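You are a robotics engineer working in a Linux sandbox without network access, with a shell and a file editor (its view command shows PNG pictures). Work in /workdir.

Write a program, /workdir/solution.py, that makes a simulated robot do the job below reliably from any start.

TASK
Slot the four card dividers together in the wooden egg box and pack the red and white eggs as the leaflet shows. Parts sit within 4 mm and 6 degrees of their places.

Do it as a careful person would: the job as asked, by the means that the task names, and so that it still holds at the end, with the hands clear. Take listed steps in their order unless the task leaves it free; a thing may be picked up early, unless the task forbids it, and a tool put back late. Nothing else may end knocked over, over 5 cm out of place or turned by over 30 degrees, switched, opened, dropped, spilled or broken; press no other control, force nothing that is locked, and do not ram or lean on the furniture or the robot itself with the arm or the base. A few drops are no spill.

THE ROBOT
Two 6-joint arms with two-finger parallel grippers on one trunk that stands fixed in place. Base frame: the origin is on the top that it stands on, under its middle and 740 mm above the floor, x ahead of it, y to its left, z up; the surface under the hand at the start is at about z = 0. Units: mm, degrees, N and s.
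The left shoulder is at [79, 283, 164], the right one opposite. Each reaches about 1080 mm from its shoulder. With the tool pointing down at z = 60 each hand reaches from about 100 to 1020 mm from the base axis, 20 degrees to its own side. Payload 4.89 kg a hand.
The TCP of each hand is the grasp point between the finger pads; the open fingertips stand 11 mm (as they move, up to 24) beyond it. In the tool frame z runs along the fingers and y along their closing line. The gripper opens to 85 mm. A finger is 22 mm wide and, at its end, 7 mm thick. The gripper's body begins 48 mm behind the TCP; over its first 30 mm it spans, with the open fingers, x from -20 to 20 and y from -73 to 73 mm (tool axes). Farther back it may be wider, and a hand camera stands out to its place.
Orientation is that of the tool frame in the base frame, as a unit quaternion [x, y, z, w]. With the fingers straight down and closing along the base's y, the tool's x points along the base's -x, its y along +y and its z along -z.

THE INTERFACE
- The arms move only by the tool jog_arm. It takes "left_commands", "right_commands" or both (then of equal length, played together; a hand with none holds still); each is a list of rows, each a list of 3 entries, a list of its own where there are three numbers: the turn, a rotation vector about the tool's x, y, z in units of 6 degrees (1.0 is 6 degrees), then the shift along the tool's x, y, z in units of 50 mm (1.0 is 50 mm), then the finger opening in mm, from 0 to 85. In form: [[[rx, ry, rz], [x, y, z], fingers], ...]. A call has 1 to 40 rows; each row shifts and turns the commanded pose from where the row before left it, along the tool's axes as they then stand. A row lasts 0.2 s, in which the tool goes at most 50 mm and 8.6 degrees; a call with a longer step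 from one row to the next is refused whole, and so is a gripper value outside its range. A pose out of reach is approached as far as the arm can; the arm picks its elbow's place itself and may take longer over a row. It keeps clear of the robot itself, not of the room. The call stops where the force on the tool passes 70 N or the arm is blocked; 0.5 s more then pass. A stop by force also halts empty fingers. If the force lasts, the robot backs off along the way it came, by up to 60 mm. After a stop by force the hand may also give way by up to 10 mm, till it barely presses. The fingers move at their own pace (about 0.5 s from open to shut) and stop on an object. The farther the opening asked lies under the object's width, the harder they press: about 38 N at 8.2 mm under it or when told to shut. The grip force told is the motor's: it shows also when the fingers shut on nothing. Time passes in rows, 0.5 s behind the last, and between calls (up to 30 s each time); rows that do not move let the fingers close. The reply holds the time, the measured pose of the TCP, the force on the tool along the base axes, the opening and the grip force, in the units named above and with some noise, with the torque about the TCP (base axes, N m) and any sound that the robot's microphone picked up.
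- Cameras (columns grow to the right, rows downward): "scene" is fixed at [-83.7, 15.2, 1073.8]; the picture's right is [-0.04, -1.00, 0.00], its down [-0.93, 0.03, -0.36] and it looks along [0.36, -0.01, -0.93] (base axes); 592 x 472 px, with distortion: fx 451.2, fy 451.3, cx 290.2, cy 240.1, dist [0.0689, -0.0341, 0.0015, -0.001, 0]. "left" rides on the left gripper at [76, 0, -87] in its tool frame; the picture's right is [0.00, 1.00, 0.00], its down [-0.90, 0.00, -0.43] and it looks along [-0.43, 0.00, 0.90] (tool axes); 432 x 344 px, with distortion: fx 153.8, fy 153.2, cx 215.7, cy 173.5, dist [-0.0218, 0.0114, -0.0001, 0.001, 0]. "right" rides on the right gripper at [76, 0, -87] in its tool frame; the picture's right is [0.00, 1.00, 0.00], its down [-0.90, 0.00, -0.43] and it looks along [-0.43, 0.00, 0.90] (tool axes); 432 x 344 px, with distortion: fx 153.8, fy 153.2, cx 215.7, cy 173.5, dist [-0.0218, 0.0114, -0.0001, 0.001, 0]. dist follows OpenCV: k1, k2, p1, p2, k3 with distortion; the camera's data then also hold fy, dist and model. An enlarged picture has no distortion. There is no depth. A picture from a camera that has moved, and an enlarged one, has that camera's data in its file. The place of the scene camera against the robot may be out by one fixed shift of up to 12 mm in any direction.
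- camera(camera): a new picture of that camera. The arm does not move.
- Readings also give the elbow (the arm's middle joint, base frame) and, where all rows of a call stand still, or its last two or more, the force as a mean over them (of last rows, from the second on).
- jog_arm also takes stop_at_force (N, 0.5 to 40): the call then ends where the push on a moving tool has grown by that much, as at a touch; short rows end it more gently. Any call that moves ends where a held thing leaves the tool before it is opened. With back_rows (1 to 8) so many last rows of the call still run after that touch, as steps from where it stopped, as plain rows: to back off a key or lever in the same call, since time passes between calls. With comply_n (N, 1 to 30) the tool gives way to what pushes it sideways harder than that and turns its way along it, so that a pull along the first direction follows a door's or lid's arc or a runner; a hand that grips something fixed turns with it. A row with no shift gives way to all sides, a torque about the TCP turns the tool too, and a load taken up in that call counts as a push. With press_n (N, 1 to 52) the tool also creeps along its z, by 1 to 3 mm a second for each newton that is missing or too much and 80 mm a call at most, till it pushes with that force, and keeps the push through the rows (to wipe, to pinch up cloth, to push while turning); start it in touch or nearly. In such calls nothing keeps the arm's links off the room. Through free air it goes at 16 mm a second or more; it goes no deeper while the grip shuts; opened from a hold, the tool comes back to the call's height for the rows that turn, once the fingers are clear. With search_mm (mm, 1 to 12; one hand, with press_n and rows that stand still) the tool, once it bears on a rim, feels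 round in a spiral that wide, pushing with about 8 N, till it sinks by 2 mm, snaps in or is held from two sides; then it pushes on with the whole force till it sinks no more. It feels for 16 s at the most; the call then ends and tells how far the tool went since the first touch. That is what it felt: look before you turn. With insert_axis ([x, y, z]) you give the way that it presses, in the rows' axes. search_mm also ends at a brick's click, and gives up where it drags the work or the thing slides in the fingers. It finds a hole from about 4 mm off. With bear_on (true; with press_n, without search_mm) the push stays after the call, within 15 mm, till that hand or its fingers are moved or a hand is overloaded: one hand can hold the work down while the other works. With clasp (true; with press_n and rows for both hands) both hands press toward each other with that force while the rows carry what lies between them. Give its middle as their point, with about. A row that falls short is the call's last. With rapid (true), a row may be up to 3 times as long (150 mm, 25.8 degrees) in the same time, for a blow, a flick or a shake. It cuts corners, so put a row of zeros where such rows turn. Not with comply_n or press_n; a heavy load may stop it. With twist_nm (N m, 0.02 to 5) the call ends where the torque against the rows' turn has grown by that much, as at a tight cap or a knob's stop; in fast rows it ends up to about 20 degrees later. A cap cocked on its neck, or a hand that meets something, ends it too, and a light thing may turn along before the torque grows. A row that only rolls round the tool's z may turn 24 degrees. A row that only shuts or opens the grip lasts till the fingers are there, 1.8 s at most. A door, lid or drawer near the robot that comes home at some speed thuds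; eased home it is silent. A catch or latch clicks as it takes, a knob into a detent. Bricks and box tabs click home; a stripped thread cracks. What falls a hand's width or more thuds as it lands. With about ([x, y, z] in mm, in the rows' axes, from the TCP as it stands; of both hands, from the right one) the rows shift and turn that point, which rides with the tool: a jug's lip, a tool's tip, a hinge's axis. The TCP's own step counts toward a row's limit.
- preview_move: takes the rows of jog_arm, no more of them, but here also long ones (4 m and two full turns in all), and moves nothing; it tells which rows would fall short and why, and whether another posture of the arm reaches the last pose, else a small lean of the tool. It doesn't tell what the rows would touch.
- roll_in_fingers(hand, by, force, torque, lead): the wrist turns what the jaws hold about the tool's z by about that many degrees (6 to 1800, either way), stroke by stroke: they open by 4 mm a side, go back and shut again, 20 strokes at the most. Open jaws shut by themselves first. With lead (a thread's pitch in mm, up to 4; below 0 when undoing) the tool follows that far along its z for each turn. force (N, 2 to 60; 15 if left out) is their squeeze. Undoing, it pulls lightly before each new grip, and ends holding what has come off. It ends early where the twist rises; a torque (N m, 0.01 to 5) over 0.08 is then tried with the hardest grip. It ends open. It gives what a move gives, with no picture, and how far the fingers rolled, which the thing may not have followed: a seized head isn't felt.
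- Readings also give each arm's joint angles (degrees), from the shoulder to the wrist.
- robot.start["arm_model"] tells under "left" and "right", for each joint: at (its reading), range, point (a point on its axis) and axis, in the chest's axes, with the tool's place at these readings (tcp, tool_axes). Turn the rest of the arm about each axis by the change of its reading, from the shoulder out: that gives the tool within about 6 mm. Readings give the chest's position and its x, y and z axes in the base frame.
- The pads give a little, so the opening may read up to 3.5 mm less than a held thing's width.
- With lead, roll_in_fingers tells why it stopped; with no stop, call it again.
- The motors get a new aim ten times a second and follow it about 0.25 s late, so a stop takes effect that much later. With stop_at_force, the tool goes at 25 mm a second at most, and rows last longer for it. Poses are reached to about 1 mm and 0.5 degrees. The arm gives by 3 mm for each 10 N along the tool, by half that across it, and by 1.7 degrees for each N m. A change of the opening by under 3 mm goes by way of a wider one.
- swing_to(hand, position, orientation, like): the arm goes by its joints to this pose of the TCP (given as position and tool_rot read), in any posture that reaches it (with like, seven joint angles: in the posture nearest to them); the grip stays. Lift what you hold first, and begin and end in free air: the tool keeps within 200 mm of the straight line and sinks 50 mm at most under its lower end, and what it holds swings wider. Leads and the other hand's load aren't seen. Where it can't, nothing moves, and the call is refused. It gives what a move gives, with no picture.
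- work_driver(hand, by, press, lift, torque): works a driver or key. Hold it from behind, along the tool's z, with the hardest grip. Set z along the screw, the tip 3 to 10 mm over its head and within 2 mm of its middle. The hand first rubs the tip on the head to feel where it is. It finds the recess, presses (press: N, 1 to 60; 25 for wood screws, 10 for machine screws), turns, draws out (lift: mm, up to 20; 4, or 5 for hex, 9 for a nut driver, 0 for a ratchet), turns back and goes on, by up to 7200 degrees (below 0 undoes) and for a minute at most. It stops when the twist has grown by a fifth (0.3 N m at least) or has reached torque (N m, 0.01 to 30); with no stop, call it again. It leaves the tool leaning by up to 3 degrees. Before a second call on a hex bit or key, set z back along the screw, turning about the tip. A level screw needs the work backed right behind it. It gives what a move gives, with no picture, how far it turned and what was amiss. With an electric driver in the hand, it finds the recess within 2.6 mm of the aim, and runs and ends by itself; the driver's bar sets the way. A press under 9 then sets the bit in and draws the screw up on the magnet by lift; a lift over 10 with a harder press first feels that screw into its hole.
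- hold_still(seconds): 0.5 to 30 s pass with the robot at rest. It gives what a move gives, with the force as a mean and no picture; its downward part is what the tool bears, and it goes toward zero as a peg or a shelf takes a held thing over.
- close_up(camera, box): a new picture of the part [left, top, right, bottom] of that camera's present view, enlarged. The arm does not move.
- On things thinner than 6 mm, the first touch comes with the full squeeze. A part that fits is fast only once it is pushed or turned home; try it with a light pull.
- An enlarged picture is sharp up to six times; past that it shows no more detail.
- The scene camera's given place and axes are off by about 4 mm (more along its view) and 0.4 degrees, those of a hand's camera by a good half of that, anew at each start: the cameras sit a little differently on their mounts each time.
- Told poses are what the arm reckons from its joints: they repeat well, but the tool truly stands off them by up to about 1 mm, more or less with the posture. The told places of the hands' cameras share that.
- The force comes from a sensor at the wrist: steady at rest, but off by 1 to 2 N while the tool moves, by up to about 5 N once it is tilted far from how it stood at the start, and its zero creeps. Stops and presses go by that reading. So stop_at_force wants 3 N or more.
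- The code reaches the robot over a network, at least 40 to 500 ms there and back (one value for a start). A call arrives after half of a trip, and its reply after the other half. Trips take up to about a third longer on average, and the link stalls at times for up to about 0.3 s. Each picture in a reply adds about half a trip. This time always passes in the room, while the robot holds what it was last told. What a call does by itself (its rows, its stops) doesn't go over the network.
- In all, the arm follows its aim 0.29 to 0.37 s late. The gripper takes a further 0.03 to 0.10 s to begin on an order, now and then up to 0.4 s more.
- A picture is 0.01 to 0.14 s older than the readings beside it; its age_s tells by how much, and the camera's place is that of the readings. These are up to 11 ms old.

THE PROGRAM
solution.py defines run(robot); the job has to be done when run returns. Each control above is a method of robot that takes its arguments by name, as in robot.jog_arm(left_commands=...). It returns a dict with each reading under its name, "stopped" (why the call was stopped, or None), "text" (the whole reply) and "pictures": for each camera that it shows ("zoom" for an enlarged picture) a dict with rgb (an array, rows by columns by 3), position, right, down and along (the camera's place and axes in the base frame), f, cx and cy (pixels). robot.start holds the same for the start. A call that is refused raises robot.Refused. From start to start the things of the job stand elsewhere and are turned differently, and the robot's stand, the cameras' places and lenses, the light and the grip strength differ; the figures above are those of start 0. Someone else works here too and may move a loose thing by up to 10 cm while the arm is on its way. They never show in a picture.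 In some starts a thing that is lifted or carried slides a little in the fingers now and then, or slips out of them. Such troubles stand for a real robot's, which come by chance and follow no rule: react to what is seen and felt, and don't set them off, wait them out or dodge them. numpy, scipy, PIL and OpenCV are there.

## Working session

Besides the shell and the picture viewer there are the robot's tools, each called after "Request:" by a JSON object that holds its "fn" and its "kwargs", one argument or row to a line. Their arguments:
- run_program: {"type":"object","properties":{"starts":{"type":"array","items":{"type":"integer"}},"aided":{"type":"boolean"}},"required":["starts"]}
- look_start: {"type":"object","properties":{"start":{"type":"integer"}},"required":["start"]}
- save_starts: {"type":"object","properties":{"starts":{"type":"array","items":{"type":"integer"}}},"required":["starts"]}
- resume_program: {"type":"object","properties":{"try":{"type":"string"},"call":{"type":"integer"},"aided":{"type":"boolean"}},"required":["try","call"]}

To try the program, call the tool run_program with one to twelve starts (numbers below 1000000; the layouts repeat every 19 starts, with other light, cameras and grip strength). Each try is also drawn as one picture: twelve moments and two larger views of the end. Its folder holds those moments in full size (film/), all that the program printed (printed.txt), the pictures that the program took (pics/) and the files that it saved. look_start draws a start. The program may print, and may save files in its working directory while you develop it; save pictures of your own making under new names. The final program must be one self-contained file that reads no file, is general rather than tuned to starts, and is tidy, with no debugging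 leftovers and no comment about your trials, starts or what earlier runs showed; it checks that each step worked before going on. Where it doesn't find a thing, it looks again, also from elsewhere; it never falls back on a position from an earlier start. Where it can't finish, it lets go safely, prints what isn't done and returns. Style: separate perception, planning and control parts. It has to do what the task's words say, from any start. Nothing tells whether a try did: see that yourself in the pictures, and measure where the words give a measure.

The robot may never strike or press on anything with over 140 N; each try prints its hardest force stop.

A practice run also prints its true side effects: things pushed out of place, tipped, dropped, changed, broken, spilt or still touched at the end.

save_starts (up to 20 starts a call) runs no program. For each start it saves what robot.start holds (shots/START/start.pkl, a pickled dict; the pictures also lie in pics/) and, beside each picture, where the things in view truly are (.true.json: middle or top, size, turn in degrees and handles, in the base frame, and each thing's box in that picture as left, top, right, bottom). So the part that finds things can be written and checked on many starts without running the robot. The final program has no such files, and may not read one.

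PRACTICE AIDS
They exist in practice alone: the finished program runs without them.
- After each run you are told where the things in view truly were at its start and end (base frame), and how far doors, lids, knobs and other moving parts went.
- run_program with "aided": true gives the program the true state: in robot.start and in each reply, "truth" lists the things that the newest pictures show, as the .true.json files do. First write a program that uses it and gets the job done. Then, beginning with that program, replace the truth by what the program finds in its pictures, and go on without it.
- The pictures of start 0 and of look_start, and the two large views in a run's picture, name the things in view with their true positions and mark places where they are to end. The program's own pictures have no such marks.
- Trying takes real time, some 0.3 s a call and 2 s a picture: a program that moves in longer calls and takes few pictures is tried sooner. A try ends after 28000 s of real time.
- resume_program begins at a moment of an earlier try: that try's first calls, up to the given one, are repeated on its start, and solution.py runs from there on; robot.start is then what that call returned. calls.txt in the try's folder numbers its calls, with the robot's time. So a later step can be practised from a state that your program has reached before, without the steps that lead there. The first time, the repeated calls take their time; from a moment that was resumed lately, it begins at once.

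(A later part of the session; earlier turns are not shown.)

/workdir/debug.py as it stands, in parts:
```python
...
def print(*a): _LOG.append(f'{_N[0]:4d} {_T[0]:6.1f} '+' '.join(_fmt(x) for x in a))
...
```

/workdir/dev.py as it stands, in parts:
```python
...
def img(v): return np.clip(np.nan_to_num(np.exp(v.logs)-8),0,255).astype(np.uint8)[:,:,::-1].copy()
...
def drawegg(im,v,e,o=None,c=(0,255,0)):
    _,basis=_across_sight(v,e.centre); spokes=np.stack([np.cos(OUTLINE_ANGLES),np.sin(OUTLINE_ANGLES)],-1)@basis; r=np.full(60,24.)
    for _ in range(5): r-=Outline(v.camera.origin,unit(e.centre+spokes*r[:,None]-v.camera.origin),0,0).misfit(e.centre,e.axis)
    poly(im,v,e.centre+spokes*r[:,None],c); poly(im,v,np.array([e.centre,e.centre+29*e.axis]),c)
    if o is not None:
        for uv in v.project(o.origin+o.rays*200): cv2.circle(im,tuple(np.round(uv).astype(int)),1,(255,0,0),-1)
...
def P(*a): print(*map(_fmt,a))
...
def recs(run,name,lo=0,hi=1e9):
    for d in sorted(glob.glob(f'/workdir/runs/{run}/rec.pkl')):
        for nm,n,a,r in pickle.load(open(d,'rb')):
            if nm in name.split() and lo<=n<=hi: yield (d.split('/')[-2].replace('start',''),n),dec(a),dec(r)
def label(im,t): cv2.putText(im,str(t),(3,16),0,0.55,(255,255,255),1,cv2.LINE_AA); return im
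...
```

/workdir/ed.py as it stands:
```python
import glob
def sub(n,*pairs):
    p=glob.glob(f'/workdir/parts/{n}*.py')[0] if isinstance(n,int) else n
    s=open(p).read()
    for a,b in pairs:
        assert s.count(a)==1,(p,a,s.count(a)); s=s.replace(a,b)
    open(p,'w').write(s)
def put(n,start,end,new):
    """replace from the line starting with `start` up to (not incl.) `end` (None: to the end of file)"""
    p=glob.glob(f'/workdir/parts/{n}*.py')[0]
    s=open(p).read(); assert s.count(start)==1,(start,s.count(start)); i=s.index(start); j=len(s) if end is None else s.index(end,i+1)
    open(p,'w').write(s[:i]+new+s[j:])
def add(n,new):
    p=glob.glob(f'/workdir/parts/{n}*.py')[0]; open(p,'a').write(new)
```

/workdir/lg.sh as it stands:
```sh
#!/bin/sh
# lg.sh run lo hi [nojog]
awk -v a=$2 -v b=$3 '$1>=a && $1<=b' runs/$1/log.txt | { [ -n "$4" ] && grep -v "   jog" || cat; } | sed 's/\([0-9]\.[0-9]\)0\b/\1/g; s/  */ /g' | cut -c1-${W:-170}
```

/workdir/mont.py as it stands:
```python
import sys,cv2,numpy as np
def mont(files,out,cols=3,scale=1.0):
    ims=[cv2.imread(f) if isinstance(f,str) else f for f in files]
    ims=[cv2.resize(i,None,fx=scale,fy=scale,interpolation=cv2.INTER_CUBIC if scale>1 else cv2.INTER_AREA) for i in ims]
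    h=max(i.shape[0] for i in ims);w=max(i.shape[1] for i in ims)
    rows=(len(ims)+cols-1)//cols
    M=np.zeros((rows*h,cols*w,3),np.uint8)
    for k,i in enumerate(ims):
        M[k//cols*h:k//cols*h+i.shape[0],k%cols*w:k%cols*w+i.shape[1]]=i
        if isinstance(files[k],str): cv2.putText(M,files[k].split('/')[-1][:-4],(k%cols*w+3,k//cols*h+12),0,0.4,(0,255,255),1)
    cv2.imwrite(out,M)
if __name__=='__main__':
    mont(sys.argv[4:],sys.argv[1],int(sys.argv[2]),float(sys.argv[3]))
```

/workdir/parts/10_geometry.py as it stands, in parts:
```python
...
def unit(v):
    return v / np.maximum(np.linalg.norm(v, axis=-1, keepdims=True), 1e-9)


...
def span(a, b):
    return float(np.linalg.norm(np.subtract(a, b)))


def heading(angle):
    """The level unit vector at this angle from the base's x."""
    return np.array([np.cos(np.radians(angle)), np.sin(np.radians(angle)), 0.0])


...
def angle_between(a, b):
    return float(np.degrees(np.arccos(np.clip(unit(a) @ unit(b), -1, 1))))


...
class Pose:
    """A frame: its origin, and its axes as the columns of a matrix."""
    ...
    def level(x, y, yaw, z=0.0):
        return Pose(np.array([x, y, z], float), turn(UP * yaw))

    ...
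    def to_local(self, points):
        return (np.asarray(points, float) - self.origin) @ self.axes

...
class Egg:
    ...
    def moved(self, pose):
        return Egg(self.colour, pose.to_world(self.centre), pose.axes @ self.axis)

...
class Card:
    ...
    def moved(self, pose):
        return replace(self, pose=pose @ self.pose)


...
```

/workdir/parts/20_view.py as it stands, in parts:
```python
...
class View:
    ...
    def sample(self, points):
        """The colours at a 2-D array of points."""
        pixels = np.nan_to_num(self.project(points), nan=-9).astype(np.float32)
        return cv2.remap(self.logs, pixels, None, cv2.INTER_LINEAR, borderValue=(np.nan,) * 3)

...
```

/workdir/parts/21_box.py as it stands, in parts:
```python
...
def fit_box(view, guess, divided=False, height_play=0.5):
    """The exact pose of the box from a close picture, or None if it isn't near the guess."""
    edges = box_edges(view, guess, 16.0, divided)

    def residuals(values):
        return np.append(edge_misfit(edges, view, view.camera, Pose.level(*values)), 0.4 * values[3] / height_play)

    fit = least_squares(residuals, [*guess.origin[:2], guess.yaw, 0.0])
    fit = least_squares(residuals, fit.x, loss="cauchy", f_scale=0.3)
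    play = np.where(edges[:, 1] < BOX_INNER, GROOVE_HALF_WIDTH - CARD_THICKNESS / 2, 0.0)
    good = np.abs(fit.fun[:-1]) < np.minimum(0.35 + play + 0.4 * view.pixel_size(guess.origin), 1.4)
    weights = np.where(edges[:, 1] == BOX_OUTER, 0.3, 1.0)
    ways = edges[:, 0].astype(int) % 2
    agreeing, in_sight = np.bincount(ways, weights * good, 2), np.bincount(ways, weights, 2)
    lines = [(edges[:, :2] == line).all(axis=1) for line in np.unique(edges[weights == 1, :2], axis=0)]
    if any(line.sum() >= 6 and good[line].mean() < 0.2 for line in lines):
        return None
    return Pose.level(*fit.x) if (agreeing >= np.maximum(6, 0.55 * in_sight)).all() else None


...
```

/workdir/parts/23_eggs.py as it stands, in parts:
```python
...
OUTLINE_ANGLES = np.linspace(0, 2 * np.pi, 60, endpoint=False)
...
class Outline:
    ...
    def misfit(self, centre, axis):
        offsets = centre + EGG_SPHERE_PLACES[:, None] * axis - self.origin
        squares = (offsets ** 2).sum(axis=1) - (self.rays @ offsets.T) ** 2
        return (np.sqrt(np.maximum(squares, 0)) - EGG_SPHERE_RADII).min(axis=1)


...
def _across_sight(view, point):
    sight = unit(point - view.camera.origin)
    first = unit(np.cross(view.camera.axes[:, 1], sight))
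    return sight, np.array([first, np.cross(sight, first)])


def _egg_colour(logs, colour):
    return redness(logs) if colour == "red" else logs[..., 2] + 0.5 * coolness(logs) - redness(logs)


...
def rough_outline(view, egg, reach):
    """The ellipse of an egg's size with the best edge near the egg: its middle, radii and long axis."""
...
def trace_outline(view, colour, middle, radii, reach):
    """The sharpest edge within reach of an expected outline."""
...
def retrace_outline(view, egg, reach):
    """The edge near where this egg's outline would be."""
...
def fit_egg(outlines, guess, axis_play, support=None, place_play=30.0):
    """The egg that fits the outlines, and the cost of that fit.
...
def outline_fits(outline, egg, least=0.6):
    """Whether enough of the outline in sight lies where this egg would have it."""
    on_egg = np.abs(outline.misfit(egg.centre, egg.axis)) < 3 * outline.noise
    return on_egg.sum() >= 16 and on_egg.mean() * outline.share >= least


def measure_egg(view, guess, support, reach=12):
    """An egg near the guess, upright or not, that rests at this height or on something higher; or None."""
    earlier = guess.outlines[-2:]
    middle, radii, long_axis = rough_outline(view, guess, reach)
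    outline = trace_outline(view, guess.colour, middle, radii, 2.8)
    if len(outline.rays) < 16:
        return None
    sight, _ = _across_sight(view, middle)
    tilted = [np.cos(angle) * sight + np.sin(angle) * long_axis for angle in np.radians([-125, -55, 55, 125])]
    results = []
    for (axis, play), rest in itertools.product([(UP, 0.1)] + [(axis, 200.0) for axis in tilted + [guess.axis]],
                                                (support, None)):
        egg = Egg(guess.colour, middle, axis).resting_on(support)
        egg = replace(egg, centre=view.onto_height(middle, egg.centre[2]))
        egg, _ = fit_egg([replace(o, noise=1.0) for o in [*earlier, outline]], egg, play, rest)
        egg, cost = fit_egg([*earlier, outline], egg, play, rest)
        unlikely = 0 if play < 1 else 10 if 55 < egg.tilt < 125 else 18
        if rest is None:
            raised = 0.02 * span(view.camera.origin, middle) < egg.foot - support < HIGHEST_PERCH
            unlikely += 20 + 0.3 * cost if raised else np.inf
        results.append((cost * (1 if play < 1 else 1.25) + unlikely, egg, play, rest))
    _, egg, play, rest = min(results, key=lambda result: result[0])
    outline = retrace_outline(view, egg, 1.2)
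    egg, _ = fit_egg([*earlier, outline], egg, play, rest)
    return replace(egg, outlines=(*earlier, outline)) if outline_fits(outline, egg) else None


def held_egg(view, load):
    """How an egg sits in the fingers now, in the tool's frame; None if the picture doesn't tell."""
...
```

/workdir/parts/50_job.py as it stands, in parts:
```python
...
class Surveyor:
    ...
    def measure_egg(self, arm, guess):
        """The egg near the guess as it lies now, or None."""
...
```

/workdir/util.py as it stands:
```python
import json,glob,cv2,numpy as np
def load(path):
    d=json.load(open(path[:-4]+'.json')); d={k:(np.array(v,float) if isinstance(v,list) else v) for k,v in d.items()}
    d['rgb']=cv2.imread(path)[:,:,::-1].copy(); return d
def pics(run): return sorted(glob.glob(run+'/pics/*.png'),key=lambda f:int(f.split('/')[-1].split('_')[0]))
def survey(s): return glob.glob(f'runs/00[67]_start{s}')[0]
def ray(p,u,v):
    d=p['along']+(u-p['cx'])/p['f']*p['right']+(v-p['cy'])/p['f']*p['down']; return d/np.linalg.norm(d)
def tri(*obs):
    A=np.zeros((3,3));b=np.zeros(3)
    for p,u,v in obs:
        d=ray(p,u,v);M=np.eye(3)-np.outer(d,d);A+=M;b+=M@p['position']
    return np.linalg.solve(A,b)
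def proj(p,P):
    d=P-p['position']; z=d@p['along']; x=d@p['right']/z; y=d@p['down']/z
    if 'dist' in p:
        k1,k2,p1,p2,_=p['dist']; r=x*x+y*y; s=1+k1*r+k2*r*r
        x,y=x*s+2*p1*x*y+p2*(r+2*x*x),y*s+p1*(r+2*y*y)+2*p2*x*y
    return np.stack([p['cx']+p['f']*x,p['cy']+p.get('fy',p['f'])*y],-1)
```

View /workdir/tmp/a.png

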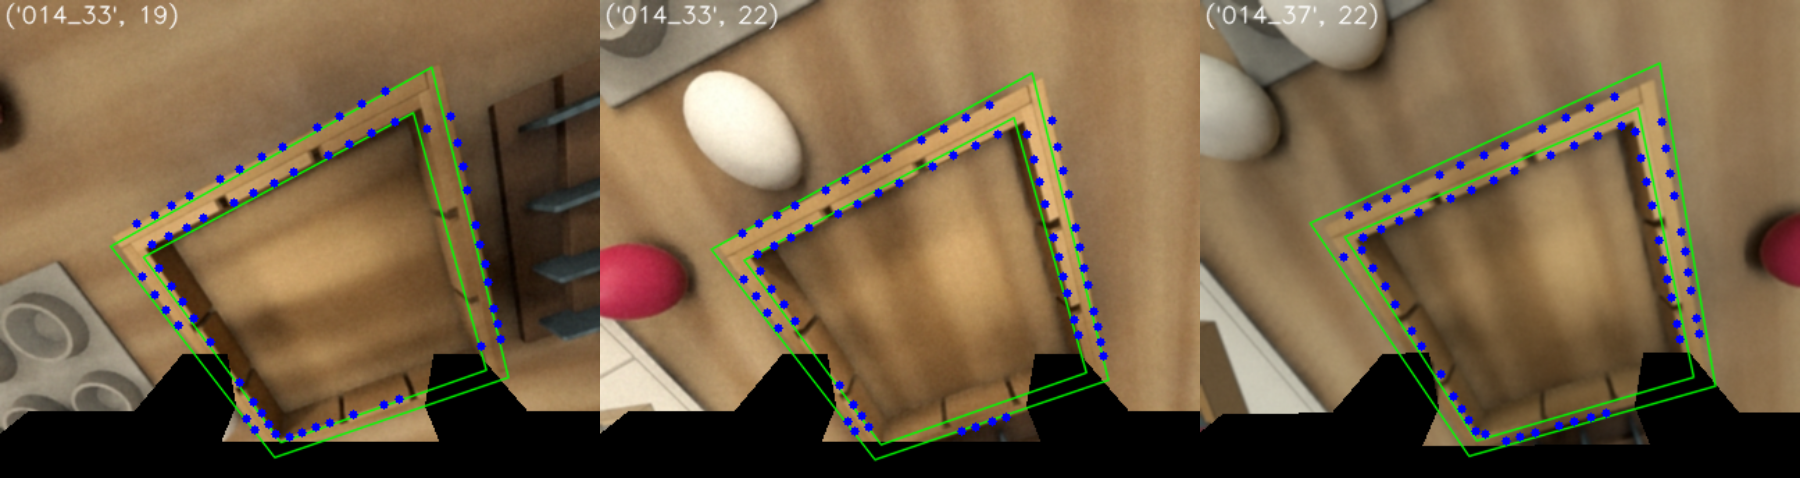

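```bash
cd /workdir && python3 - <<'EOF'
from ed import *
sub(21,("""    lines = [(edges[:, :2] == line).all(axis=1) for line in np.unique(edges[weights == 1, :2], axis=0)]
    if any(line.sum() >= 6 and good[line].mean() < 0.2 for line in lines):
        return None
""","""    parts = [(edges[:, 0] == wall) & ((play > 0) == divider) for wall in range(4) for divider in (False, True)]
    if any((weights[part] == 1).sum() >= 6 and good[part].mean() < 0.25 for part in parts):
        return None
"""))
EOF
cat > t1.py <<'EOF'
from dev import *
rng=np.random.default_rng(0); bad=0;tot=0
for key,a,r in recs('014*','fit_box'):
    if r is None: P(key,a[1],fit_box(*a))
    elif rng.random()<0.5:
        if fit_box(*a) is None: P('lost',key)
        for k in range(2):
            g=r@Pose.level(*(rng.uniform(10,60)*heading(rng.uniform(0,360)))[:2],rng.normal(0,3)); n=fit_box(a[0],g,*a[2:]); tot+=1
            if n is not None and span(n.origin,r.origin)>1.5: bad+=1; P('false',key,r.to_local(g.origin),r.to_local(n.origin))
print(bad,tot)
ims=[]
for run,n in (('014_start23',293),('014_start23',296),('014_start30',432),('014_start33',418),('014_start33',309)):
    for key,a,r in list(recs(run,'measure_egg',n,n))[:1]:
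        im=img(a[0]); drawegg(im,a[0],a[1]); ims.append(cv2.resize(label(im,key),(380,300))); P(key,a[1],r)
cv2.imwrite('tmp/a.png',np.hstack(ims))
EOF
timeout 550 python3 t1.py; cat parts/23_eggs.py
```

```text
(014_26, 16) <[286.4 114.9   0. ] y-87.0> None
(014_26, 39) <[285.3 113.1   0.1] y-87.3> <[286.7 113.3   0.2] y-87.0>
false (014_28, 86) [18.  -8.5  0. ] [ 0.3 -4.5 -6. ]
(014_32, 39) <[301.5  91.2  -0. ] y-90.1> None
(014_32, 109) <[301.4  90.6   0.7] y-90.2> None
(014_33, 19) <[290.9  17.5   0. ] y-85.0> <[289.   19.6   0.1] y-86.2>
(014_33, 22) <[290.9  17.5   0. ] y-85.0> <[288.6  19.   -0.1] y-86.1>
(014_33, 44) <[289.1  17.2   0. ] y-87.0> <[288.4  19.1   0.3] y-86.2>
(014_33, 61) <[288.8  19.3  -0.1] y-86.1> None
(014_37, 22) <[316.2  17.    0. ] y-89.0> <[317.1  20.4  -7.6] y-89.2>
false (014_37, 202) [-19.3   6.5   0. ] [-4.7  0.3 -6.7]
2 346
(014_23, 293) W[380.3 -86.3  31.7] t0 None
(014_23, 296) W[380.3 -86.3  31.7] t0 W[380.4 -85.8  31.8] t0
(014_30, 432) W[ 500.9 -305.2   30.5] t0 None
(014_33, 418) W[ 125.3 -124.8   29.9] t0 None
(014_33, 309) R[ 126.8 -267.1   29.1] t0 None
# =============================================================================
# Perception: eggs
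# =============================================================================

OUTLINE_ANGLES = np.linspace(0, 2 * np.pi, 60, endpoint=False)
HIGHEST_PERCH = 55.0        # a fallen egg may rest this far up on other things


@dataclass(frozen=True, eq=False)
class Outline:
    """The lines of sight that graze an egg in one picture."""
    origin: np.ndarray
    rays: np.ndarray
    noise: float
    share: float        # of the outline in sight that showed an edge

    def misfit(self, centre, axis):
        offsets = centre + EGG_SPHERE_PLACES[:, None] * axis - self.origin
        squares = (offsets ** 2).sum(axis=1) - (self.rays @ offsets.T) ** 2
        return (np.sqrt(np.maximum(squares, 0)) - EGG_SPHERE_RADII).min(axis=1)


def spot_eggs(view):
    """Red and white blobs of an egg's size, as upright eggs that still have to be confirmed."""
    points = MAP_POINTS + UP * 26
    logs = view.sample(points) - view.table_colour()
    seen = np.isfinite(logs[..., 0])
    logs = np.nan_to_num(logs).astype(np.float32)
    red = cv2.distanceTransform((redness(logs) > 0.35).astype(np.uint8), cv2.DIST_L2, 5) * MAP_STEP
    pale = np.where(redness(logs) < 0.2, logs[..., 2], np.minimum(logs[..., 2], 0))
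    white = cv2.erode(pale, disc(3)) - cv2.morphologyEx(cv2.medianBlur(pale, 5), cv2.MORPH_OPEN, disc(12))
    white *= cv2.blur(coolness(logs), (5, 5)) > 0.1
    eggs = []
    for colour, score, least in (("red", red, 11.0), ("white", white, 0.25)):
        score = score * seen
        smooth = cv2.GaussianBlur(score, (0, 0), 2.0)
        while smooth.max() > 0.45 * least and len(eggs) < 30:
            place = np.unravel_index(smooth.argmax(), smooth.shape)
            if score[place] > least:
                eggs.append(Egg(colour, points[place], UP))
            smooth[np.linalg.norm(points - points[place], axis=-1) < 31] = 0
    return eggs


def _across_sight(view, point):
    sight = unit(point - view.camera.origin)
    first = unit(np.cross(view.camera.axes[:, 1], sight))
    return sight, np.array([first, np.cross(sight, first)])


def _egg_colour(logs, colour):
    return redness(logs) if colour == "red" else logs[..., 2] + 0.5 * coolness(logs) - redness(logs)


def _ellipse_radii(major, direction):
    angles = OUTLINE_ANGLES - direction
    return 1 / np.hypot(np.cos(angles) / major, np.sin(angles) / EGG_RADIUS)


def rough_outline(view, egg, reach):
    """The ellipse of an egg's size with the best edge near the egg: its middle, radii and long axis."""
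    _, basis = _across_sight(view, egg.centre)
    steps = np.arange(-reach - 32.0, reach + 32.1, 0.5)
    image = _egg_colour(view.sample(egg.centre + grid(steps, steps)[..., :2] @ basis), egg.colour)
    slopes = np.nan_to_num(np.stack([ndimage.gaussian_filter(image, 2.0, order=order, truncate=2.5)
                                     for order in ((1, 0), (0, 1))], axis=-1))[::2, ::2] * 2
    slopes /= np.linalg.norm(slopes, axis=-1, keepdims=True) + 0.06
    shifts = grid(np.arange(-reach, reach + 1), np.arange(-reach, reach + 1))[..., :2].reshape(-1, 1, 2)
    spokes = np.stack([np.cos(OUTLINE_ANGLES), np.sin(OUTLINE_ANGLES)], axis=-1)
    best_score, best = -np.inf, None
    for major, direction in itertools.product((22.0, 23.7, 25.4, 27.1, 28.8), np.arange(12) * np.pi / 12):
        ring = spokes * _ellipse_radii(major, direction)[:, None]
        tangents = unit(np.roll(ring, -1, axis=0) - np.roll(ring, 1, axis=0))
        cells = np.round(shifts + ring - steps[0]).astype(int)
        score = dot(slopes[cells[..., 0], cells[..., 1]], tangents[:, ::-1] * [-1, 1]).mean(axis=1)
        if score.max() > best_score:
            best_score, best = score.max(), (shifts[score.argmax(), 0], major, direction)
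    shift, major, direction = best
    return egg.centre + shift @ basis, _ellipse_radii(major, direction), heading(np.degrees(direction))[:2] @ basis


def trace_outline(view, colour, middle, radii, reach):
    """The sharpest edge within reach of an expected outline."""
    _, basis = _across_sight(view, middle)
    step = 0.15
    offsets = np.arange(-reach - 1.5, reach + 1.5, step)
    bands = []
    for spread in np.linspace(-0.035, 0.035, 5):
        angles = OUTLINE_ANGLES + spread
        spokes = np.stack([np.cos(angles), np.sin(angles)], axis=-1) @ basis
        lengths = np.interp(angles, OUTLINE_ANGLES, radii, period=2 * np.pi)[:, None] + offsets
        bands.append(view.sample(middle + spokes[:, None] * lengths[..., None]))
    colours = np.exp(np.mean(bands, axis=0))
    blur = min(max(0.25, 0.6 * view.pixel_size(middle)), 0.5) / step
    slopes = -ndimage.gaussian_filter1d(colours, blur, axis=1, order=1) / colours.mean(axis=1, keepdims=True) / step
    any_edge = slopes[..., 0] * 0.5 if colour == "red" else np.linalg.norm(slopes, axis=-1) * 0.35
    strength = np.maximum(_egg_colour(slopes, colour), any_edge)
    in_sight = np.isfinite(strength).all(axis=1)
    inside = np.flatnonzero(np.abs(offsets) <= reach)
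    points = []
    for k in np.flatnonzero(in_sight):
        peak = inside[strength[k, inside].argmax()]
        if inside[0] < peak < inside[-1] and strength[k, peak] > (0.09 if colour == "red" else 0.07):
            length = radii[k] + offsets[0] + step * peak_place(strength[k], peak)
            points.append(middle + length * heading(np.degrees(OUTLINE_ANGLES[k]))[:2] @ basis)
    rays = unit(np.reshape(points, (-1, 3)) - view.camera.origin)
    return Outline(view.camera.origin, rays, 0.12 + 0.2 * view.pixel_size(middle), len(rays) / max(in_sight.sum(), 1))


def retrace_outline(view, egg, reach):
    """The edge near where this egg's outline would be."""
    sight, basis = _across_sight(view, egg.centre)
    spokes = np.stack([np.cos(OUTLINE_ANGLES), np.sin(OUTLINE_ANGLES)], axis=-1) @ basis
    radii = np.full(len(spokes), 24.0)
    for _ in range(5):
        rays = unit(egg.centre + spokes * radii[:, None] - view.camera.origin)
        radii -= Outline(view.camera.origin, rays, 0.0, 0.0).misfit(egg.centre, egg.axis)
    return trace_outline(view, egg.colour, egg.centre, radii, reach)


def fit_egg(outlines, guess, axis_play, support=None, place_play=30.0):
    """The egg that fits the outlines, and the cost of that fit.

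    The last outline fixes the place; the earlier ones may shift a little and mainly tell the axis.
    The plays say how far axis and place are expected to differ from the guess.
    """
    first = unit(np.cross(guess.axis, [0.6, 0.8, 0.1]))
    sideways = np.array([first, np.cross(guess.axis, first)])

    def egg_of(values):
        return Egg(guess.colour, guess.centre + values[:3], unit(guess.axis + np.radians(values[3:5]) @ sideways))

    def residuals(values):
        egg = egg_of(values)
        slips = np.append(values[5:], np.zeros(3)).reshape(-1, 3)
        misfits = np.concatenate([outline.misfit(egg.centre + slip, egg.axis) / outline.noise
                                  for outline, slip in zip(outlines, slips)])
        robust = 0.5 * misfits / np.sqrt(1 + (misfits / 2.5) ** 2)
        resting = [] if support is None else [(egg.foot - support) / 0.8]
        return np.concatenate([robust, values[:3] / place_play, values[3:5] / axis_play, values[5:] / 1.2, resting])

    fit = least_squares(residuals, np.zeros(2 + 3 * len(outlines)), max_nfev=25)
    return egg_of(fit.x), 2 * fit.cost


def outline_fits(outline, egg, least=0.6):
    """Whether enough of the outline in sight lies where this egg would have it."""
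    on_egg = np.abs(outline.misfit(egg.centre, egg.axis)) < 3 * outline.noise
    return on_egg.sum() >= 16 and on_egg.mean() * outline.share >= least


def measure_egg(view, guess, support, reach=12):
    """An egg near the guess, upright or not, that rests at this height or on something higher; or None."""
    earlier = guess.outlines[-2:]
    middle, radii, long_axis = rough_outline(view, guess, reach)
    outline = trace_outline(view, guess.colour, middle, radii, 2.8)
    if len(outline.rays) < 16:
        return None
    sight, _ = _across_sight(view, middle)
    tilted = [np.cos(angle) * sight + np.sin(angle) * long_axis for angle in np.radians([-125, -55, 55, 125])]
    results = []
    for (axis, play), rest in itertools.product([(UP, 0.1)] + [(axis, 200.0) for axis in tilted + [guess.axis]],
                                                (support, None)):
        egg = Egg(guess.colour, middle, axis).resting_on(support)
        egg = replace(egg, centre=view.onto_height(middle, egg.centre[2]))
        egg, _ = fit_egg([replace(o, noise=1.0) for o in [*earlier, outline]], egg, play, rest)
        egg, cost = fit_egg([*earlier, outline], egg, play, rest)
        unlikely = 0 if play < 1 else 10 if 55 < egg.tilt < 125 else 18
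        if rest is None:
            raised = 0.02 * span(view.camera.origin, middle) < egg.foot - support < HIGHEST_PERCH
            unlikely += 20 + 0.3 * cost if raised else np.inf
        results.append((cost * (1 if play < 1 else 1.25) + unlikely, egg, play, rest))
    _, egg, play, rest = min(results, key=lambda result: result[0])
    outline = retrace_outline(view, egg, 1.2)
    egg, _ = fit_egg([*earlier, outline], egg, play, rest)
    return replace(egg, outlines=(*earlier, outline)) if outline_fits(outline, egg) else None


def held_egg(view, load):
    """How an egg sits in the fingers now, in the tool's frame; None if the picture doesn't tell."""
    guess = load.moved(view.tool)
    middle, radii, _ = rough_outline(view, guess, 10)
    outline = trace_outline(view, guess.colour, middle, radii, 2.8)
    if len(outline.rays) < 16:
        return None
    egg, _ = fit_egg([replace(outline, noise=1.0)], guess, 3.0, place_play=5.0)
    outline = retrace_outline(view, egg, 1.2)
    egg, _ = fit_egg([outline], replace(egg, axis=guess.axis), 3.0, place_play=5.0)
    return egg.moved(view.tool.inverse()) if outline_fits(outline, egg) else None
```

View /workdir/tmp/a.png

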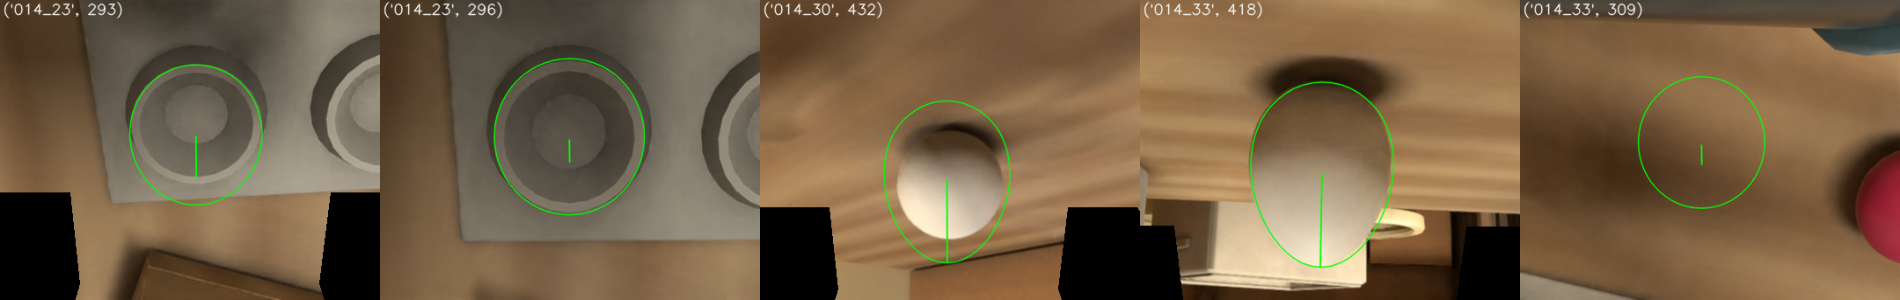

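```bash
cd /workdir && ./lg.sh 014_start30 412 452 n | cut -c1-170; cat > t1.py <<'EOF'
from dev import *
from dev import _across_sight,_egg_colour
R=[]
for key,a,r in recs('01[24]*','measure_egg'):
    if r is None: continue
    v=a[0]; _,basis=_across_sight(v,r.centre); spokes=np.stack([np.cos(OUTLINE_ANGLES), np.sin(OUTLINE_ANGLES)], axis=-1) @ basis
    inner=_egg_colour(v.sample(r.centre+spokes*np.arange(2,19,2.)[:,None,None]),r.colour); outer=_egg_colour(v.sample(r.centre+spokes*np.arange(30,36,2.)[:,None,None]),r.colour)
    R.append((r.colour,round(float(np.nanmedian(inner)-np.nanpercentile(outer,25)),2),key,r.centre))
for c in('red','white'):
    rr=sorted([r for r in R if r[0]==c],key=lambda r:r[1]); print(c,len(rr))
    for r in rr[:10]: print(*r[1:])
EOF
timeout 550 python3 t1.py
```

```text
 413 712.0 measure_egg W[ 350.6 -311.3 23.1] t70 b-77 0.0 => W[ 351.4 -312.4 21.9] t89 b-77
 413 712.0 # take_egg
 413 712.0 next_egg_transfer => right W[ 351.4 -312.4 21.9] t89 b-77 g<[ 352.4 -316.6 39.9] y-77.2 l25> o62 -> W[ 545. -350. 29.] t0 c175
 416 720.4 measure_egg W[ 351.4 -312.4 21.9] t89 b-77 0.0 => W[ 350.7 -311.9 23.1] t69 b-77
 416 720.4 # take_egg
 416 720.4 next_egg_transfer => right W[ 350.7 -311.9 23.1] t69 b-77 g<[ 351.3 -314.8 33.9] y102.8 l29> o62 -> W[ 500. -305. 29.] t0 c63
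 419 728.9 measure_egg W[ 350.7 -311.9 23.1] t69 b-77 0.0 => W[ 351.6 -312.3 23.4] t73 b-77
 424 738.3 # set_egg_down right
 427 742.8 held_egg W[-2.2 0.1 11.3] t136 b180 => None
 429 749.6 short 1.45
 432 753.1 measure_egg W[ 500.9 -305.2 30.5] t0 0.0 => None
 432 753.1 Looking again: the egg didn't stay where it was put.
 432 753.1 # survey
 435 757.6 search_box => <[298.7 101.7 0. ] y3.0>
 436 757.6 measure_egg W[ 520. -336. 26.] t0 0.0 => W[ 526.5 -333.5 20.7] t92 b-48
 437 757.6 measure_egg W[ 286. -228. 26.] t0 4.0 => None
 438 757.6 measure_egg W[ 349. -225. 26.] t0 4.0 => None
 439 757.6 measure_egg W[301. 138. 26.] t0 14.59 => W[300. 151.9 43.8] t0
 439 757.6 # take_egg
 439 757.6 next_egg_transfer => right W[ 526.5 -333.5 20.7] t92 b-48 g<[ 528.1 -335.3 33.2] y-47.9 l28> o62 -> W[ 530. -335. 29.] t0 c120
 442 766.8 measure_egg W[ 526.5 -333.5 20.7] t92 b-48 0.0 => W[ 527. -333.2 21.6] t92 b-47
 447 776.7 # set_egg_down right
 450 784.4 held_egg W[ 3.8 -0.4 13. ] t116 b0 => W[ 3. 0.7 13.8] t116 b-0
 452 791.3 short 0.22
red 501
0.61 ('014_33', 322) [ 130.2 -178.3   20.9]
0.67 ('014_25', 295) [ 439.6 -356.5   21.1]
0.7 ('012_5', 281) [ 515.7 -500.2   20.9]
0.7 ('014_20', 352) [  44.7 -258.5   23.6]
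0.7 ('014_35', 277) [ 457.7 -248.6   21. ]
0.71 ('014_30', 249) [ 592.1 -351.4   21.1]
0.72 ('012_5', 257) [ 389.4 -500.    21.1]
0.73 ('012_5', 278) [ 515.7 -500.2   20.7]
0.73 ('014_25', 247) [156.1  69.7  29.6]
0.74 ('014_25', 267) [ 218.5 -390.    20.3]
white 508
-0.12 ('014_23', 271) [380.3 -86.3  31.7]
-0.07 ('014_23', 69) [374.4 -72.5  32.9]
0.06 ('014_23', 296) [380.4 -85.8  31.8]
0.21 ('012_2', 282) [ 143.9 -241.9   30.5]
0.37 ('014_28', 281) [119.2 -67.9  30.6]
0.4 ('012_3', 319) [ 112.3 -233.1   30.4]
0.43 ('012_9', 287) [119.7 -66.9  30.7]
0.44 ('014_20', 405) [ 102.4 -213.6   30.6]
0.48 ('014_30', 384) [ 124.5 -108.1   29.7]
0.52 ('014_35', 53) [ 330.9 -133.4   32.8]
```

```bash
cd /workdir && grep -h "measure_egg" runs/014_start30/log.txt | grep "=> W\[ 3[45][0-9]\.[0-9 ] -31" | sed 's/  */ /g' | cut -c1-140; cat > t1.py <<'EOF'
from dev import *
ims=[]
for key,a,r in recs('014_start30','measure_egg held_egg',405,427):
    im=img(a[0]); 
    if r is not None and r.outlines:
        drawegg(im,a[0],r,r.outlines[-1]); P(key,r,len(r.outlines),[round(float(np.abs(o.misfit(r.centre,r.axis)).mean()),2) for o in r.outlines],[unit(r.centre-o.origin) for o in r.outlines])
    else: drawegg(im,a[0],a[1].moved(a[0].tool))
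    ims.append(cv2.resize(label(im,key),(380,300)))
cv2.imwrite('tmp/a.png',np.hstack(ims[-5:]))
EOF
timeout 550 python3 t1.py
```

```text
 310 510.3 measure_egg W[ 346. -315. 26.] t0 0.00 => W[ 350. -313.5 20.9] t90 b-78
 404 687.2 measure_egg W[ 350. -313.5 20.9] t90 b-78 0.00 => W[ 350.3 -311.9 24.7] t51 b-83
 407 695.1 measure_egg W[ 350.3 -311.9 24.7] t51 b-83 0.00 => W[ 351.5 -312.6 21.8] t91 b-77
 410 703.6 measure_egg W[ 351.5 -312.6 21.8] t91 b-77 0.00 => W[ 350.6 -311.3 23.1] t70 b-77
 413 712.0 measure_egg W[ 350.6 -311.3 23.1] t70 b-77 0.00 => W[ 351.4 -312.4 21.9] t89 b-77
 416 720.4 measure_egg W[ 351.4 -312.4 21.9] t89 b-77 0.00 => W[ 350.7 -311.9 23.1] t69 b-77
 419 728.9 measure_egg W[ 350.7 -311.9 23.1] t69 b-77 0.00 => W[ 351.6 -312.3 23.4] t73 b-77
(014_30, 407) W[ 351.5 -312.6   21.8] t91 b-77 3 (1.27, 1.28, 0.06) ([ 0.2 -0.3 -0.9], [-0.2  0.7 -0.7], [-0.   0.2 -1. ])
(014_30, 410) W[ 350.6 -311.3   23.1] t70 b-77 3 (0.32, 0.87, 0.23) ([-0.2  0.7 -0.6], [-0.   0.2 -1. ], [-0.2  0.8 -0.6])
(014_30, 413) W[ 351.4 -312.4   21.9] t89 b-77 3 (0.10, 1.14, 0.08) ([-0.   0.2 -1. ], [-0.2  0.8 -0.6], [ 0.  -0.1 -1. ])
(014_30, 416) W[ 350.7 -311.9   23.1] t69 b-77 3 (0.30, 0.45, 0.23) ([-0.2  0.8 -0.6], [ 0.  -0.1 -1. ], [-0.2  0.7 -0.7])
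(014_30, 419) W[ 351.6 -312.3   23.4] t73 b-77 3 (0.33, 0.63, 0.06) ([ 0.  -0.1 -1. ], [-0.2  0.7 -0.7], [ 0.  0. -1.])
```

View /workdir/tmp/a.png

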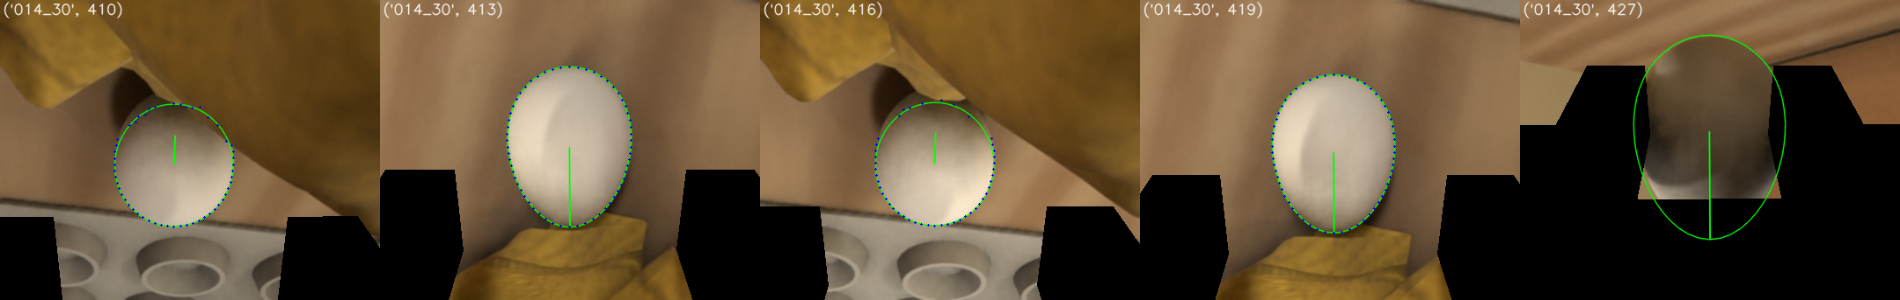

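```bash
cd /workdir && python3 - <<'EOF'
from ed import *
put(23,"def outline_fits(","def measure_egg(",'''def agreement(outline, egg):
    """The share of the outline in sight that lies where this egg would have it."""
    on_egg = np.abs(outline.misfit(egg.centre, egg.axis)) < 3 * outline.noise
    return on_egg.mean() * outline.share if on_egg.sum() >= 16 else 0.0


def stands_out(view, egg):
    """Whether the egg's place has more of its colour than the surroundings, unlike an empty cup of the tray."""
    spokes = OUTLINE_SPOKES @ _across_sight(view, egg.centre)[1]
    inside, around = (_egg_colour(view.sample(egg.centre + spokes * radii[:, None, None]), egg.colour)
                      for radii in (np.arange(2, 19, 2), np.arange(30, 36, 2)))
    inside, around = inside[np.isfinite(inside)], around[np.isfinite(around)]
    return len(inside) > 0 and (len(around) == 0 or np.median(inside) - np.percentile(around, 25) > 0.22)


''')
sub(23,("""    _, egg, play, rest = min(results, key=lambda result: result[0])
    outline = retrace_outline(view, egg, 1.2)
    egg, _ = fit_egg([*earlier, outline], egg, play, rest)
    return replace(egg, outlines=(*earlier, outline)) if outline_fits(outline, egg) else None
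""","""
    def refined(egg, play, rest):
        outlines = (*earlier, retrace_outline(view, egg, 1.2))
        egg, _ = fit_egg(outlines, egg, play, rest)
        agreements = [agreement(each, egg) for each in outlines]
        return replace(egg, outlines=outlines), sum(agreements) if agreements[-1] >= LEAST_AGREEMENT else 0.0

    egg, score = refined(*min(results, key=lambda result: result[0])[1:])
    if earlier and guess.tilt > 5:
        unturned, its_score = refined(fit_egg([outline], guess, 0.1, support, 2.0)[0], 200.0, support)
        if its_score > score + 0.15:
            egg, score = unturned, its_score
    return egg if score and stands_out(view, egg) else None
"""),
("if outline_fits(outline, egg) else None","if agreement(outline, egg) >= LEAST_AGREEMENT else None"),
("HIGHEST_PERCH = 55.0 ","OUTLINE_SPOKES = np.stack([np.cos(OUTLINE_ANGLES), np.sin(OUTLINE_ANGLES)], axis=-1)\nLEAST_AGREEMENT = 0.6\nHIGHEST_PERCH = 55.0 "),
("""    spokes = np.stack([np.cos(OUTLINE_ANGLES), np.sin(OUTLINE_ANGLES)], axis=-1)
    best_score""","    best_score"),("ring = spokes * _ell","ring = OUTLINE_SPOKES * _ell"),
("""    sight, basis = _across_sight(view, egg.centre)
    spokes = np.stack([np.cos(OUTLINE_ANGLES), np.sin(OUTLINE_ANGLES)], axis=-1) @ basis
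""","    spokes = OUTLINE_SPOKES @ _across_sight(view, egg.centre)[1]\n"))
EOF
cat > t1.py <<'EOF'
from dev import *
n=0
for key,a,r in recs('014*','measure_egg'):
    if a[1].tilt>5 and a[1].outlines:
        e=measure_egg(*a); n+=1
        if (e is None)!=(r is None) or e is not None and angle_between(e.axis,r.axis)>3: P(key,a[1],'old',r,'new',e)
        elif e is None or angle_between(e.axis,a[1].axis)>6: P('   ',key,a[1],'same',r)
print(n)
EOF
timeout 550 python3 t1.py | sed 's/  */ /g'
```

```text
(014_25, 59) W[ 115.7 -243.8 21.2] t111 b91 old W[ 115.9 -245.5 21.1] t91 b84 new W[ 115.7 -244.3 20.5] t109 b89
 (014_25, 212) R[ 60.6 -197. 22. ] t73 b98 same R[ 58.9 -199.5 20.2] t93 b106
 (014_25, 231) R[153.8 68.3 22.4] t66 b60 same R[153.7 68.6 20.7] t89 b60
 (014_28, 245) R[ 513.6 -215.1 20.8] t118 b-150 same R[ 513.8 -214.5 21.5] t89 b-159
 (014_30, 335) W[309.2 50.7 40.8] t154 b72 same W[307.2 55.2 50.9] t64 b93
 (014_30, 404) W[ 350. -313.5 20.9] t90 b-78 same W[ 350.3 -311.9 24.7] t51 b-83
 (014_30, 407) W[ 350.3 -311.9 24.7] t51 b-83 same W[ 351.5 -312.6 21.8] t91 b-77
 (014_30, 410) W[ 351.5 -312.6 21.8] t91 b-77 same W[ 350.6 -311.3 23.1] t70 b-77
 (014_30, 413) W[ 350.6 -311.3 23.1] t70 b-77 same W[ 351.4 -312.4 21.9] t89 b-77
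 (014_30, 416) W[ 351.4 -312.4 21.9] t89 b-77 same W[ 350.7 -311.9 23.1] t69 b-77
 (014_32, 371) W[412.9 8.7 24.3] t56 b148 same W[412.5 9.4 21.9] t115 b119
 (014_33, 87) W[ 346.5 -104.4 22.2] t73 b117 same W[ 348.4 -104.4 20.5] t95 b112
 (014_35, 242) R[431.3 -25.7 21.5] t73 b-74 same R[430.3 -26.5 20.6] t117 b-55
54
```

```bash
cd /workdir && cat > t1.py <<'EOF'
from dev import *
ims=[]
for key,a,r in recs('014_start30','measure_egg',404,410):
    if key[1]==407: continue
    v,g,s=a
    middle, radii, long_axis = rough_outline(v, g, 12); o=trace_outline(v, g.colour, middle, radii, 2.8)
    e=fit_egg([o],g,0.1,s,2.0)[0]; o2=retrace_outline(v,e,1.2); e2=fit_egg((*g.outlines[-2:],o2),e,200.,s)[0]
    P(key,e,e2,agreement(o2,e),agreement(o2,e2),o2.share,[agreement(x,r) for x in r.outlines])
    for ee,oo in((r,r.outlines[-1]),(e,o2)):
        im=img(v); drawegg(im,v,ee,oo); ims.append(cv2.resize(im,(480,380)))
cv2.imwrite('tmp/a.png',np.hstack(ims))
EOF
timeout 550 python3 t1.py | sed 's/  */ /g'
```

```text
(014_30, 404) W[ 350.7 -313.2 21.8] t90 b-78 W[ 350.8 -313.4 21.7] t92 b-78 0.78 0.80 0.80 (0.37, 0.70)
(014_30, 410) W[ 350.9 -313.1 21.6] t91 b-77 W[ 351. -313.2 21.7] t91 b-77 0.77 0.77 0.77 (0.68, 0.38, 0.72)
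```

View /workdir/tmp/a.png

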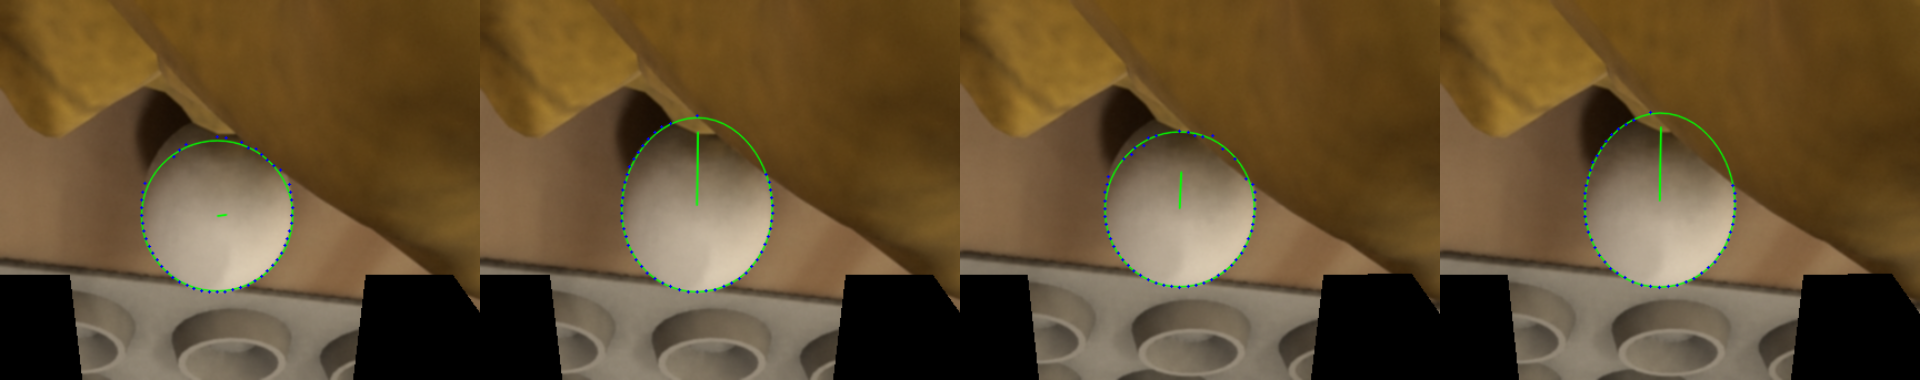

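```bash
cd /workdir && python3 - <<'EOF'
from ed import *
put(23,"    def refined(","def held_egg(",'''    def refined(egg, play, rest):
        outlines = (*earlier, retrace_outline(view, egg, 1.2))
        return replace(fit_egg(outlines, egg, play, rest)[0], outlines=outlines)

    eggs = [refined(*min(results, key=lambda result: result[0])[1:])]
    if earlier and guess.tilt > 5:
        eggs.append(refined(fit_egg([outline], guess, 0.1, support, 2.0)[0], 200.0, support))
    egg = max(eggs, key=lambda egg: min(agreement(egg.outlines[-1], egg), 0.9))
    return egg if agreement(egg.outlines[-1], egg) >= LEAST_AGREEMENT and stands_out(view, egg) else None


''')
EOF
cat > t1.py <<'EOF'
from dev import *
n=0
for key,a,r in recs('01[24]*','measure_egg'):
    if a[1].tilt>5 and a[1].outlines:
        e=measure_egg(*a); n+=1
        if (e is None)!=(r is None) or e is not None and angle_between(e.axis,r.axis)>3: P(key,a[1],'old',r,'new',e)
print(n)
EOF
timeout 550 python3 t1.py | sed 's/  */ /g'; for r in 30 32 33; do echo == $r; grep -E "Looking|next_egg|# put" runs/014_start$r/log.txt | sed 's/  */ /g; s/next_egg_transfer => //; s/g<.*> o[0-9]*//' | cut -c1-110; done
```

```text
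(012_3, 351) W[ 401.1 -416.7 22.5] t72 b-82 old W[ 400.3 -416.1 22.7] t69 b-82 new W[ 400.5 -416.6 22.4] t74 b-82
(014_30, 404) W[ 350. -313.5 20.9] t90 b-78 old W[ 350.3 -311.9 24.7] t51 b-83 new W[ 350.8 -313.4 21.7] t92 b-78
(014_30, 410) W[ 351.5 -312.6 21.8] t91 b-77 old W[ 350.6 -311.3 23.1] t70 b-77 new W[ 351. -313.2 21.7] t91 b-77
(014_30, 416) W[ 351.4 -312.4 21.9] t89 b-77 old W[ 350.7 -311.9 23.1] t69 b-77 new W[ 351. -313.6 21.5] t92 b-77
88
== 30
 156 224.1 right R[ 152.9 -151.5 28.5] t0  -> (-1, 1) c8 [1.2s]
 175 258.9 right R[ 247.6 -137. 32.5] t0  -> (-1, -1) c6 [1.1s]
 192 288.5 right R[122.6 -12.4 28.5] t0  -> (1, 1) c29
 209 320.6 left R[125.5 163.2 28.7] t0  -> (0, 0) c79 [1.1s]
 228 354.9 right R[463. -70.4 19.7] t94 b6  -> R[ 590. -350. 20.2] t94 b96 c15 [3.5s]
 246 393.6 right R[ 591.4 -351.6 21.1] t91 b95  -> R[ 590. -350. 29.] t0 c344
 262 426.9 right R[ 589.5 -349.1 29.2] t0  -> (1, -1) c23
 279 457.4 right W[ 387.5 -299.1 29.8] t0  -> (-1, 0) c34
 296 488.7 right W[ 313.3 -286.4 29.8] t0  -> (0, 1) c31
 306 506.9 Looking again: the right hand has lost what it held.
 311 510.3 right W[ 526.1 -262.1 29.1] t0  -> (0, -1) c42
 321 531.6 Looking again: the right arm was held up on its way.
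 323 534.3 Looking again: the right hand has lost what it held.
 329 538.3 right W[308.3 51.6 43.1] t0  -> (0, -1) c71
 332 544.9 right W[309.2 50.7 40.8] t154 b72  -> W[ 125. -110. 20.8] t115 b-153 c237 [1.7s]
 335 550.0 right W[307.2 55.2 50.9] t64 b93  -> W[125. 115. 23.] t64 b93 c136 [4.6s]
 351 583.3 right W[ 183.9 -277.9 29.8] t0  -> (0, 1) c70
 368 615.3 right W[130.6 114.6 24.1] t61 b85  -> W[ 125. -110. 29.] t0 c104 [3.5s]
 384 650.3 right W[ 124.5 -108.1 29.7] t0  -> (0, -1) c46
 401 681.6 right W[ 350. -313.5 20.9] t90 b-78  -> W[ 545. -350. 29.] t0 c270
 404 687.2 right W[ 350.3 -311.9 24.7] t51 b-83  -> (1, 0) c134
 407 695.1 right W[ 351.5 -312.6 21.8] t91 b-77  -> W[ 545. -350. 29.] t0 c288
 410 703.6 right W[ 350.6 -311.3 23.1] t70 b-77  -> W[ 545. -350. 29.] t0 c70
 413 712.0 right W[ 351.4 -312.4 21.9] t89 b-77  -> W[ 545. -350. 29.] t0 c175
 416 720.4 right W[ 350.7 -311.9 23.1] t69 b-77  -> W[ 500. -305. 29.] t0 c63
 432 753.1 Looking again: the egg didn't stay where it was put.
 439 757.6 right W[ 526.5 -333.5 20.7] t92 b-48  -> W[ 530. -335. 29.] t0 c120
 455 794.9 right W[ 530.5 -335. 30.4] t0  -> (1, 0) c41
== 32
 165 204.4 right R[ 111.3 -118.6 28.9] t0  -> (-1, 1) c7
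 184 234.9 right R[312.3 -84.3 32.6] t0  -> (-1, -1) c7
 192 247.7 Looking again: the right hand has lost what it held.
 198 251.2 right R[119.3 47.6 29.4] t0  -> (1, 1) c7
 215 279.9 right R[314.2 -85.5 33. ] t0  -> (-1, -1) c16
 232 308.6 right R[ 130.2 -227.6 29.1] t0  -> (0, 0) c49
 249 336.4 right R[ 368.5 -311.4 19.9] t94 b-96  -> R[ 515. -320. 20.3] t94 b-96 c5 [1.9s]
 265 362.8 right R[ 517.1 -312.7 21.1] t90 b-90  -> R[ 515. -320. 29.] t0 c92
 281 389.3 right R[ 514.9 -320.7 29.6] t0  -> (1, -1) c24
 298 417.1 right W[ 469.3 -218.4 29.4] t0  -> (-1, 0) c32
 308 434.5 Looking again: the right arm was held up on its way.
 310 437.1 Looking again: the right hand has lost what it held.
 317 440.9 right W[458.8 -84.9 29.6] t0  -> (-1, 0) c32
 334 470.6 right W[451.8 42.3 29.3] t0  -> (0, -1) c36
 351 496.4 right W[ 345.9 -185.3 33.6] t0  -> (0, 1) c30
 368 522.7 right W[412.9 8.7 24.3] t56 b148  -> W[ 500. -245. 29.] t0 c41
 371 528.5 right W[412.5 9.4 21.9] t115 b119  -> W[ 500. -245. 20.8] t115 b119 c7 [1.6s]
 387 555.8 right W[ 499.6 -246.8 22.1] t114 b119  -> W[ 500. -245. 29.] t0 c180
 403 587.2 right W[ 500.9 -244.8 30.3] t0  -> (1, 0) c39
== 33
 25 35.6 Looking again: the box didn't stay put while it was measured.
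 211 290.0 right R[ 329.8 -220.7 32.8] t0  -> (-1, -1) c6
 230 326.2 right R[ 116.8 -125.4 29.1] t0  -> (-1, 1) c13
 247 355.5 right R[453.6 -61.4 28.6] t0  -> (1, -1) c25
 264 383.9 right R[ 235.4 -407.2 28.7] t0  -> (0, 0) c76
 282 422.8 right R[ 127.4 -265.9 29. ] t0  -> (1, 1) c79
 290 435.8 Looking again: the right arm was held up on its way.
 292 440.2 Looking again: the right hand has lost what it held.
 303 443.8 right R[ 126.8 -267.1 29.1] t0  -> (1, 1) c81
 309 458.4 Looking again: an egg isn't where it was.
 319 462.6 right R[ 129.9 -178.4 21.2] t116 b90  -> R[ 530. -425. 29.] t0 c251
 335 497.3 right R[ 529.5 -424.1 29.4] t0  -> (1, 1) c7
 352 527.1 right W[ 459. -248.2 30. ] t0  -> (-1, 0) c38
 369 557.3 right W[ 434. -331.2 29.9] t0  -> (0, -1) c40
 386 587.3 right W[ 348.4 -104.4 20.5] t95 b112  -> W[ 125. -125. 20.2] t95 b112 c6 [3.9s]
 402 619.2 right W[ 125.7 -126.7 20.1] t87 b112  -> W[ 125. -125. 29.] t0 c356
 418 648.4 Looking again: the egg didn't stay where it was put.
```

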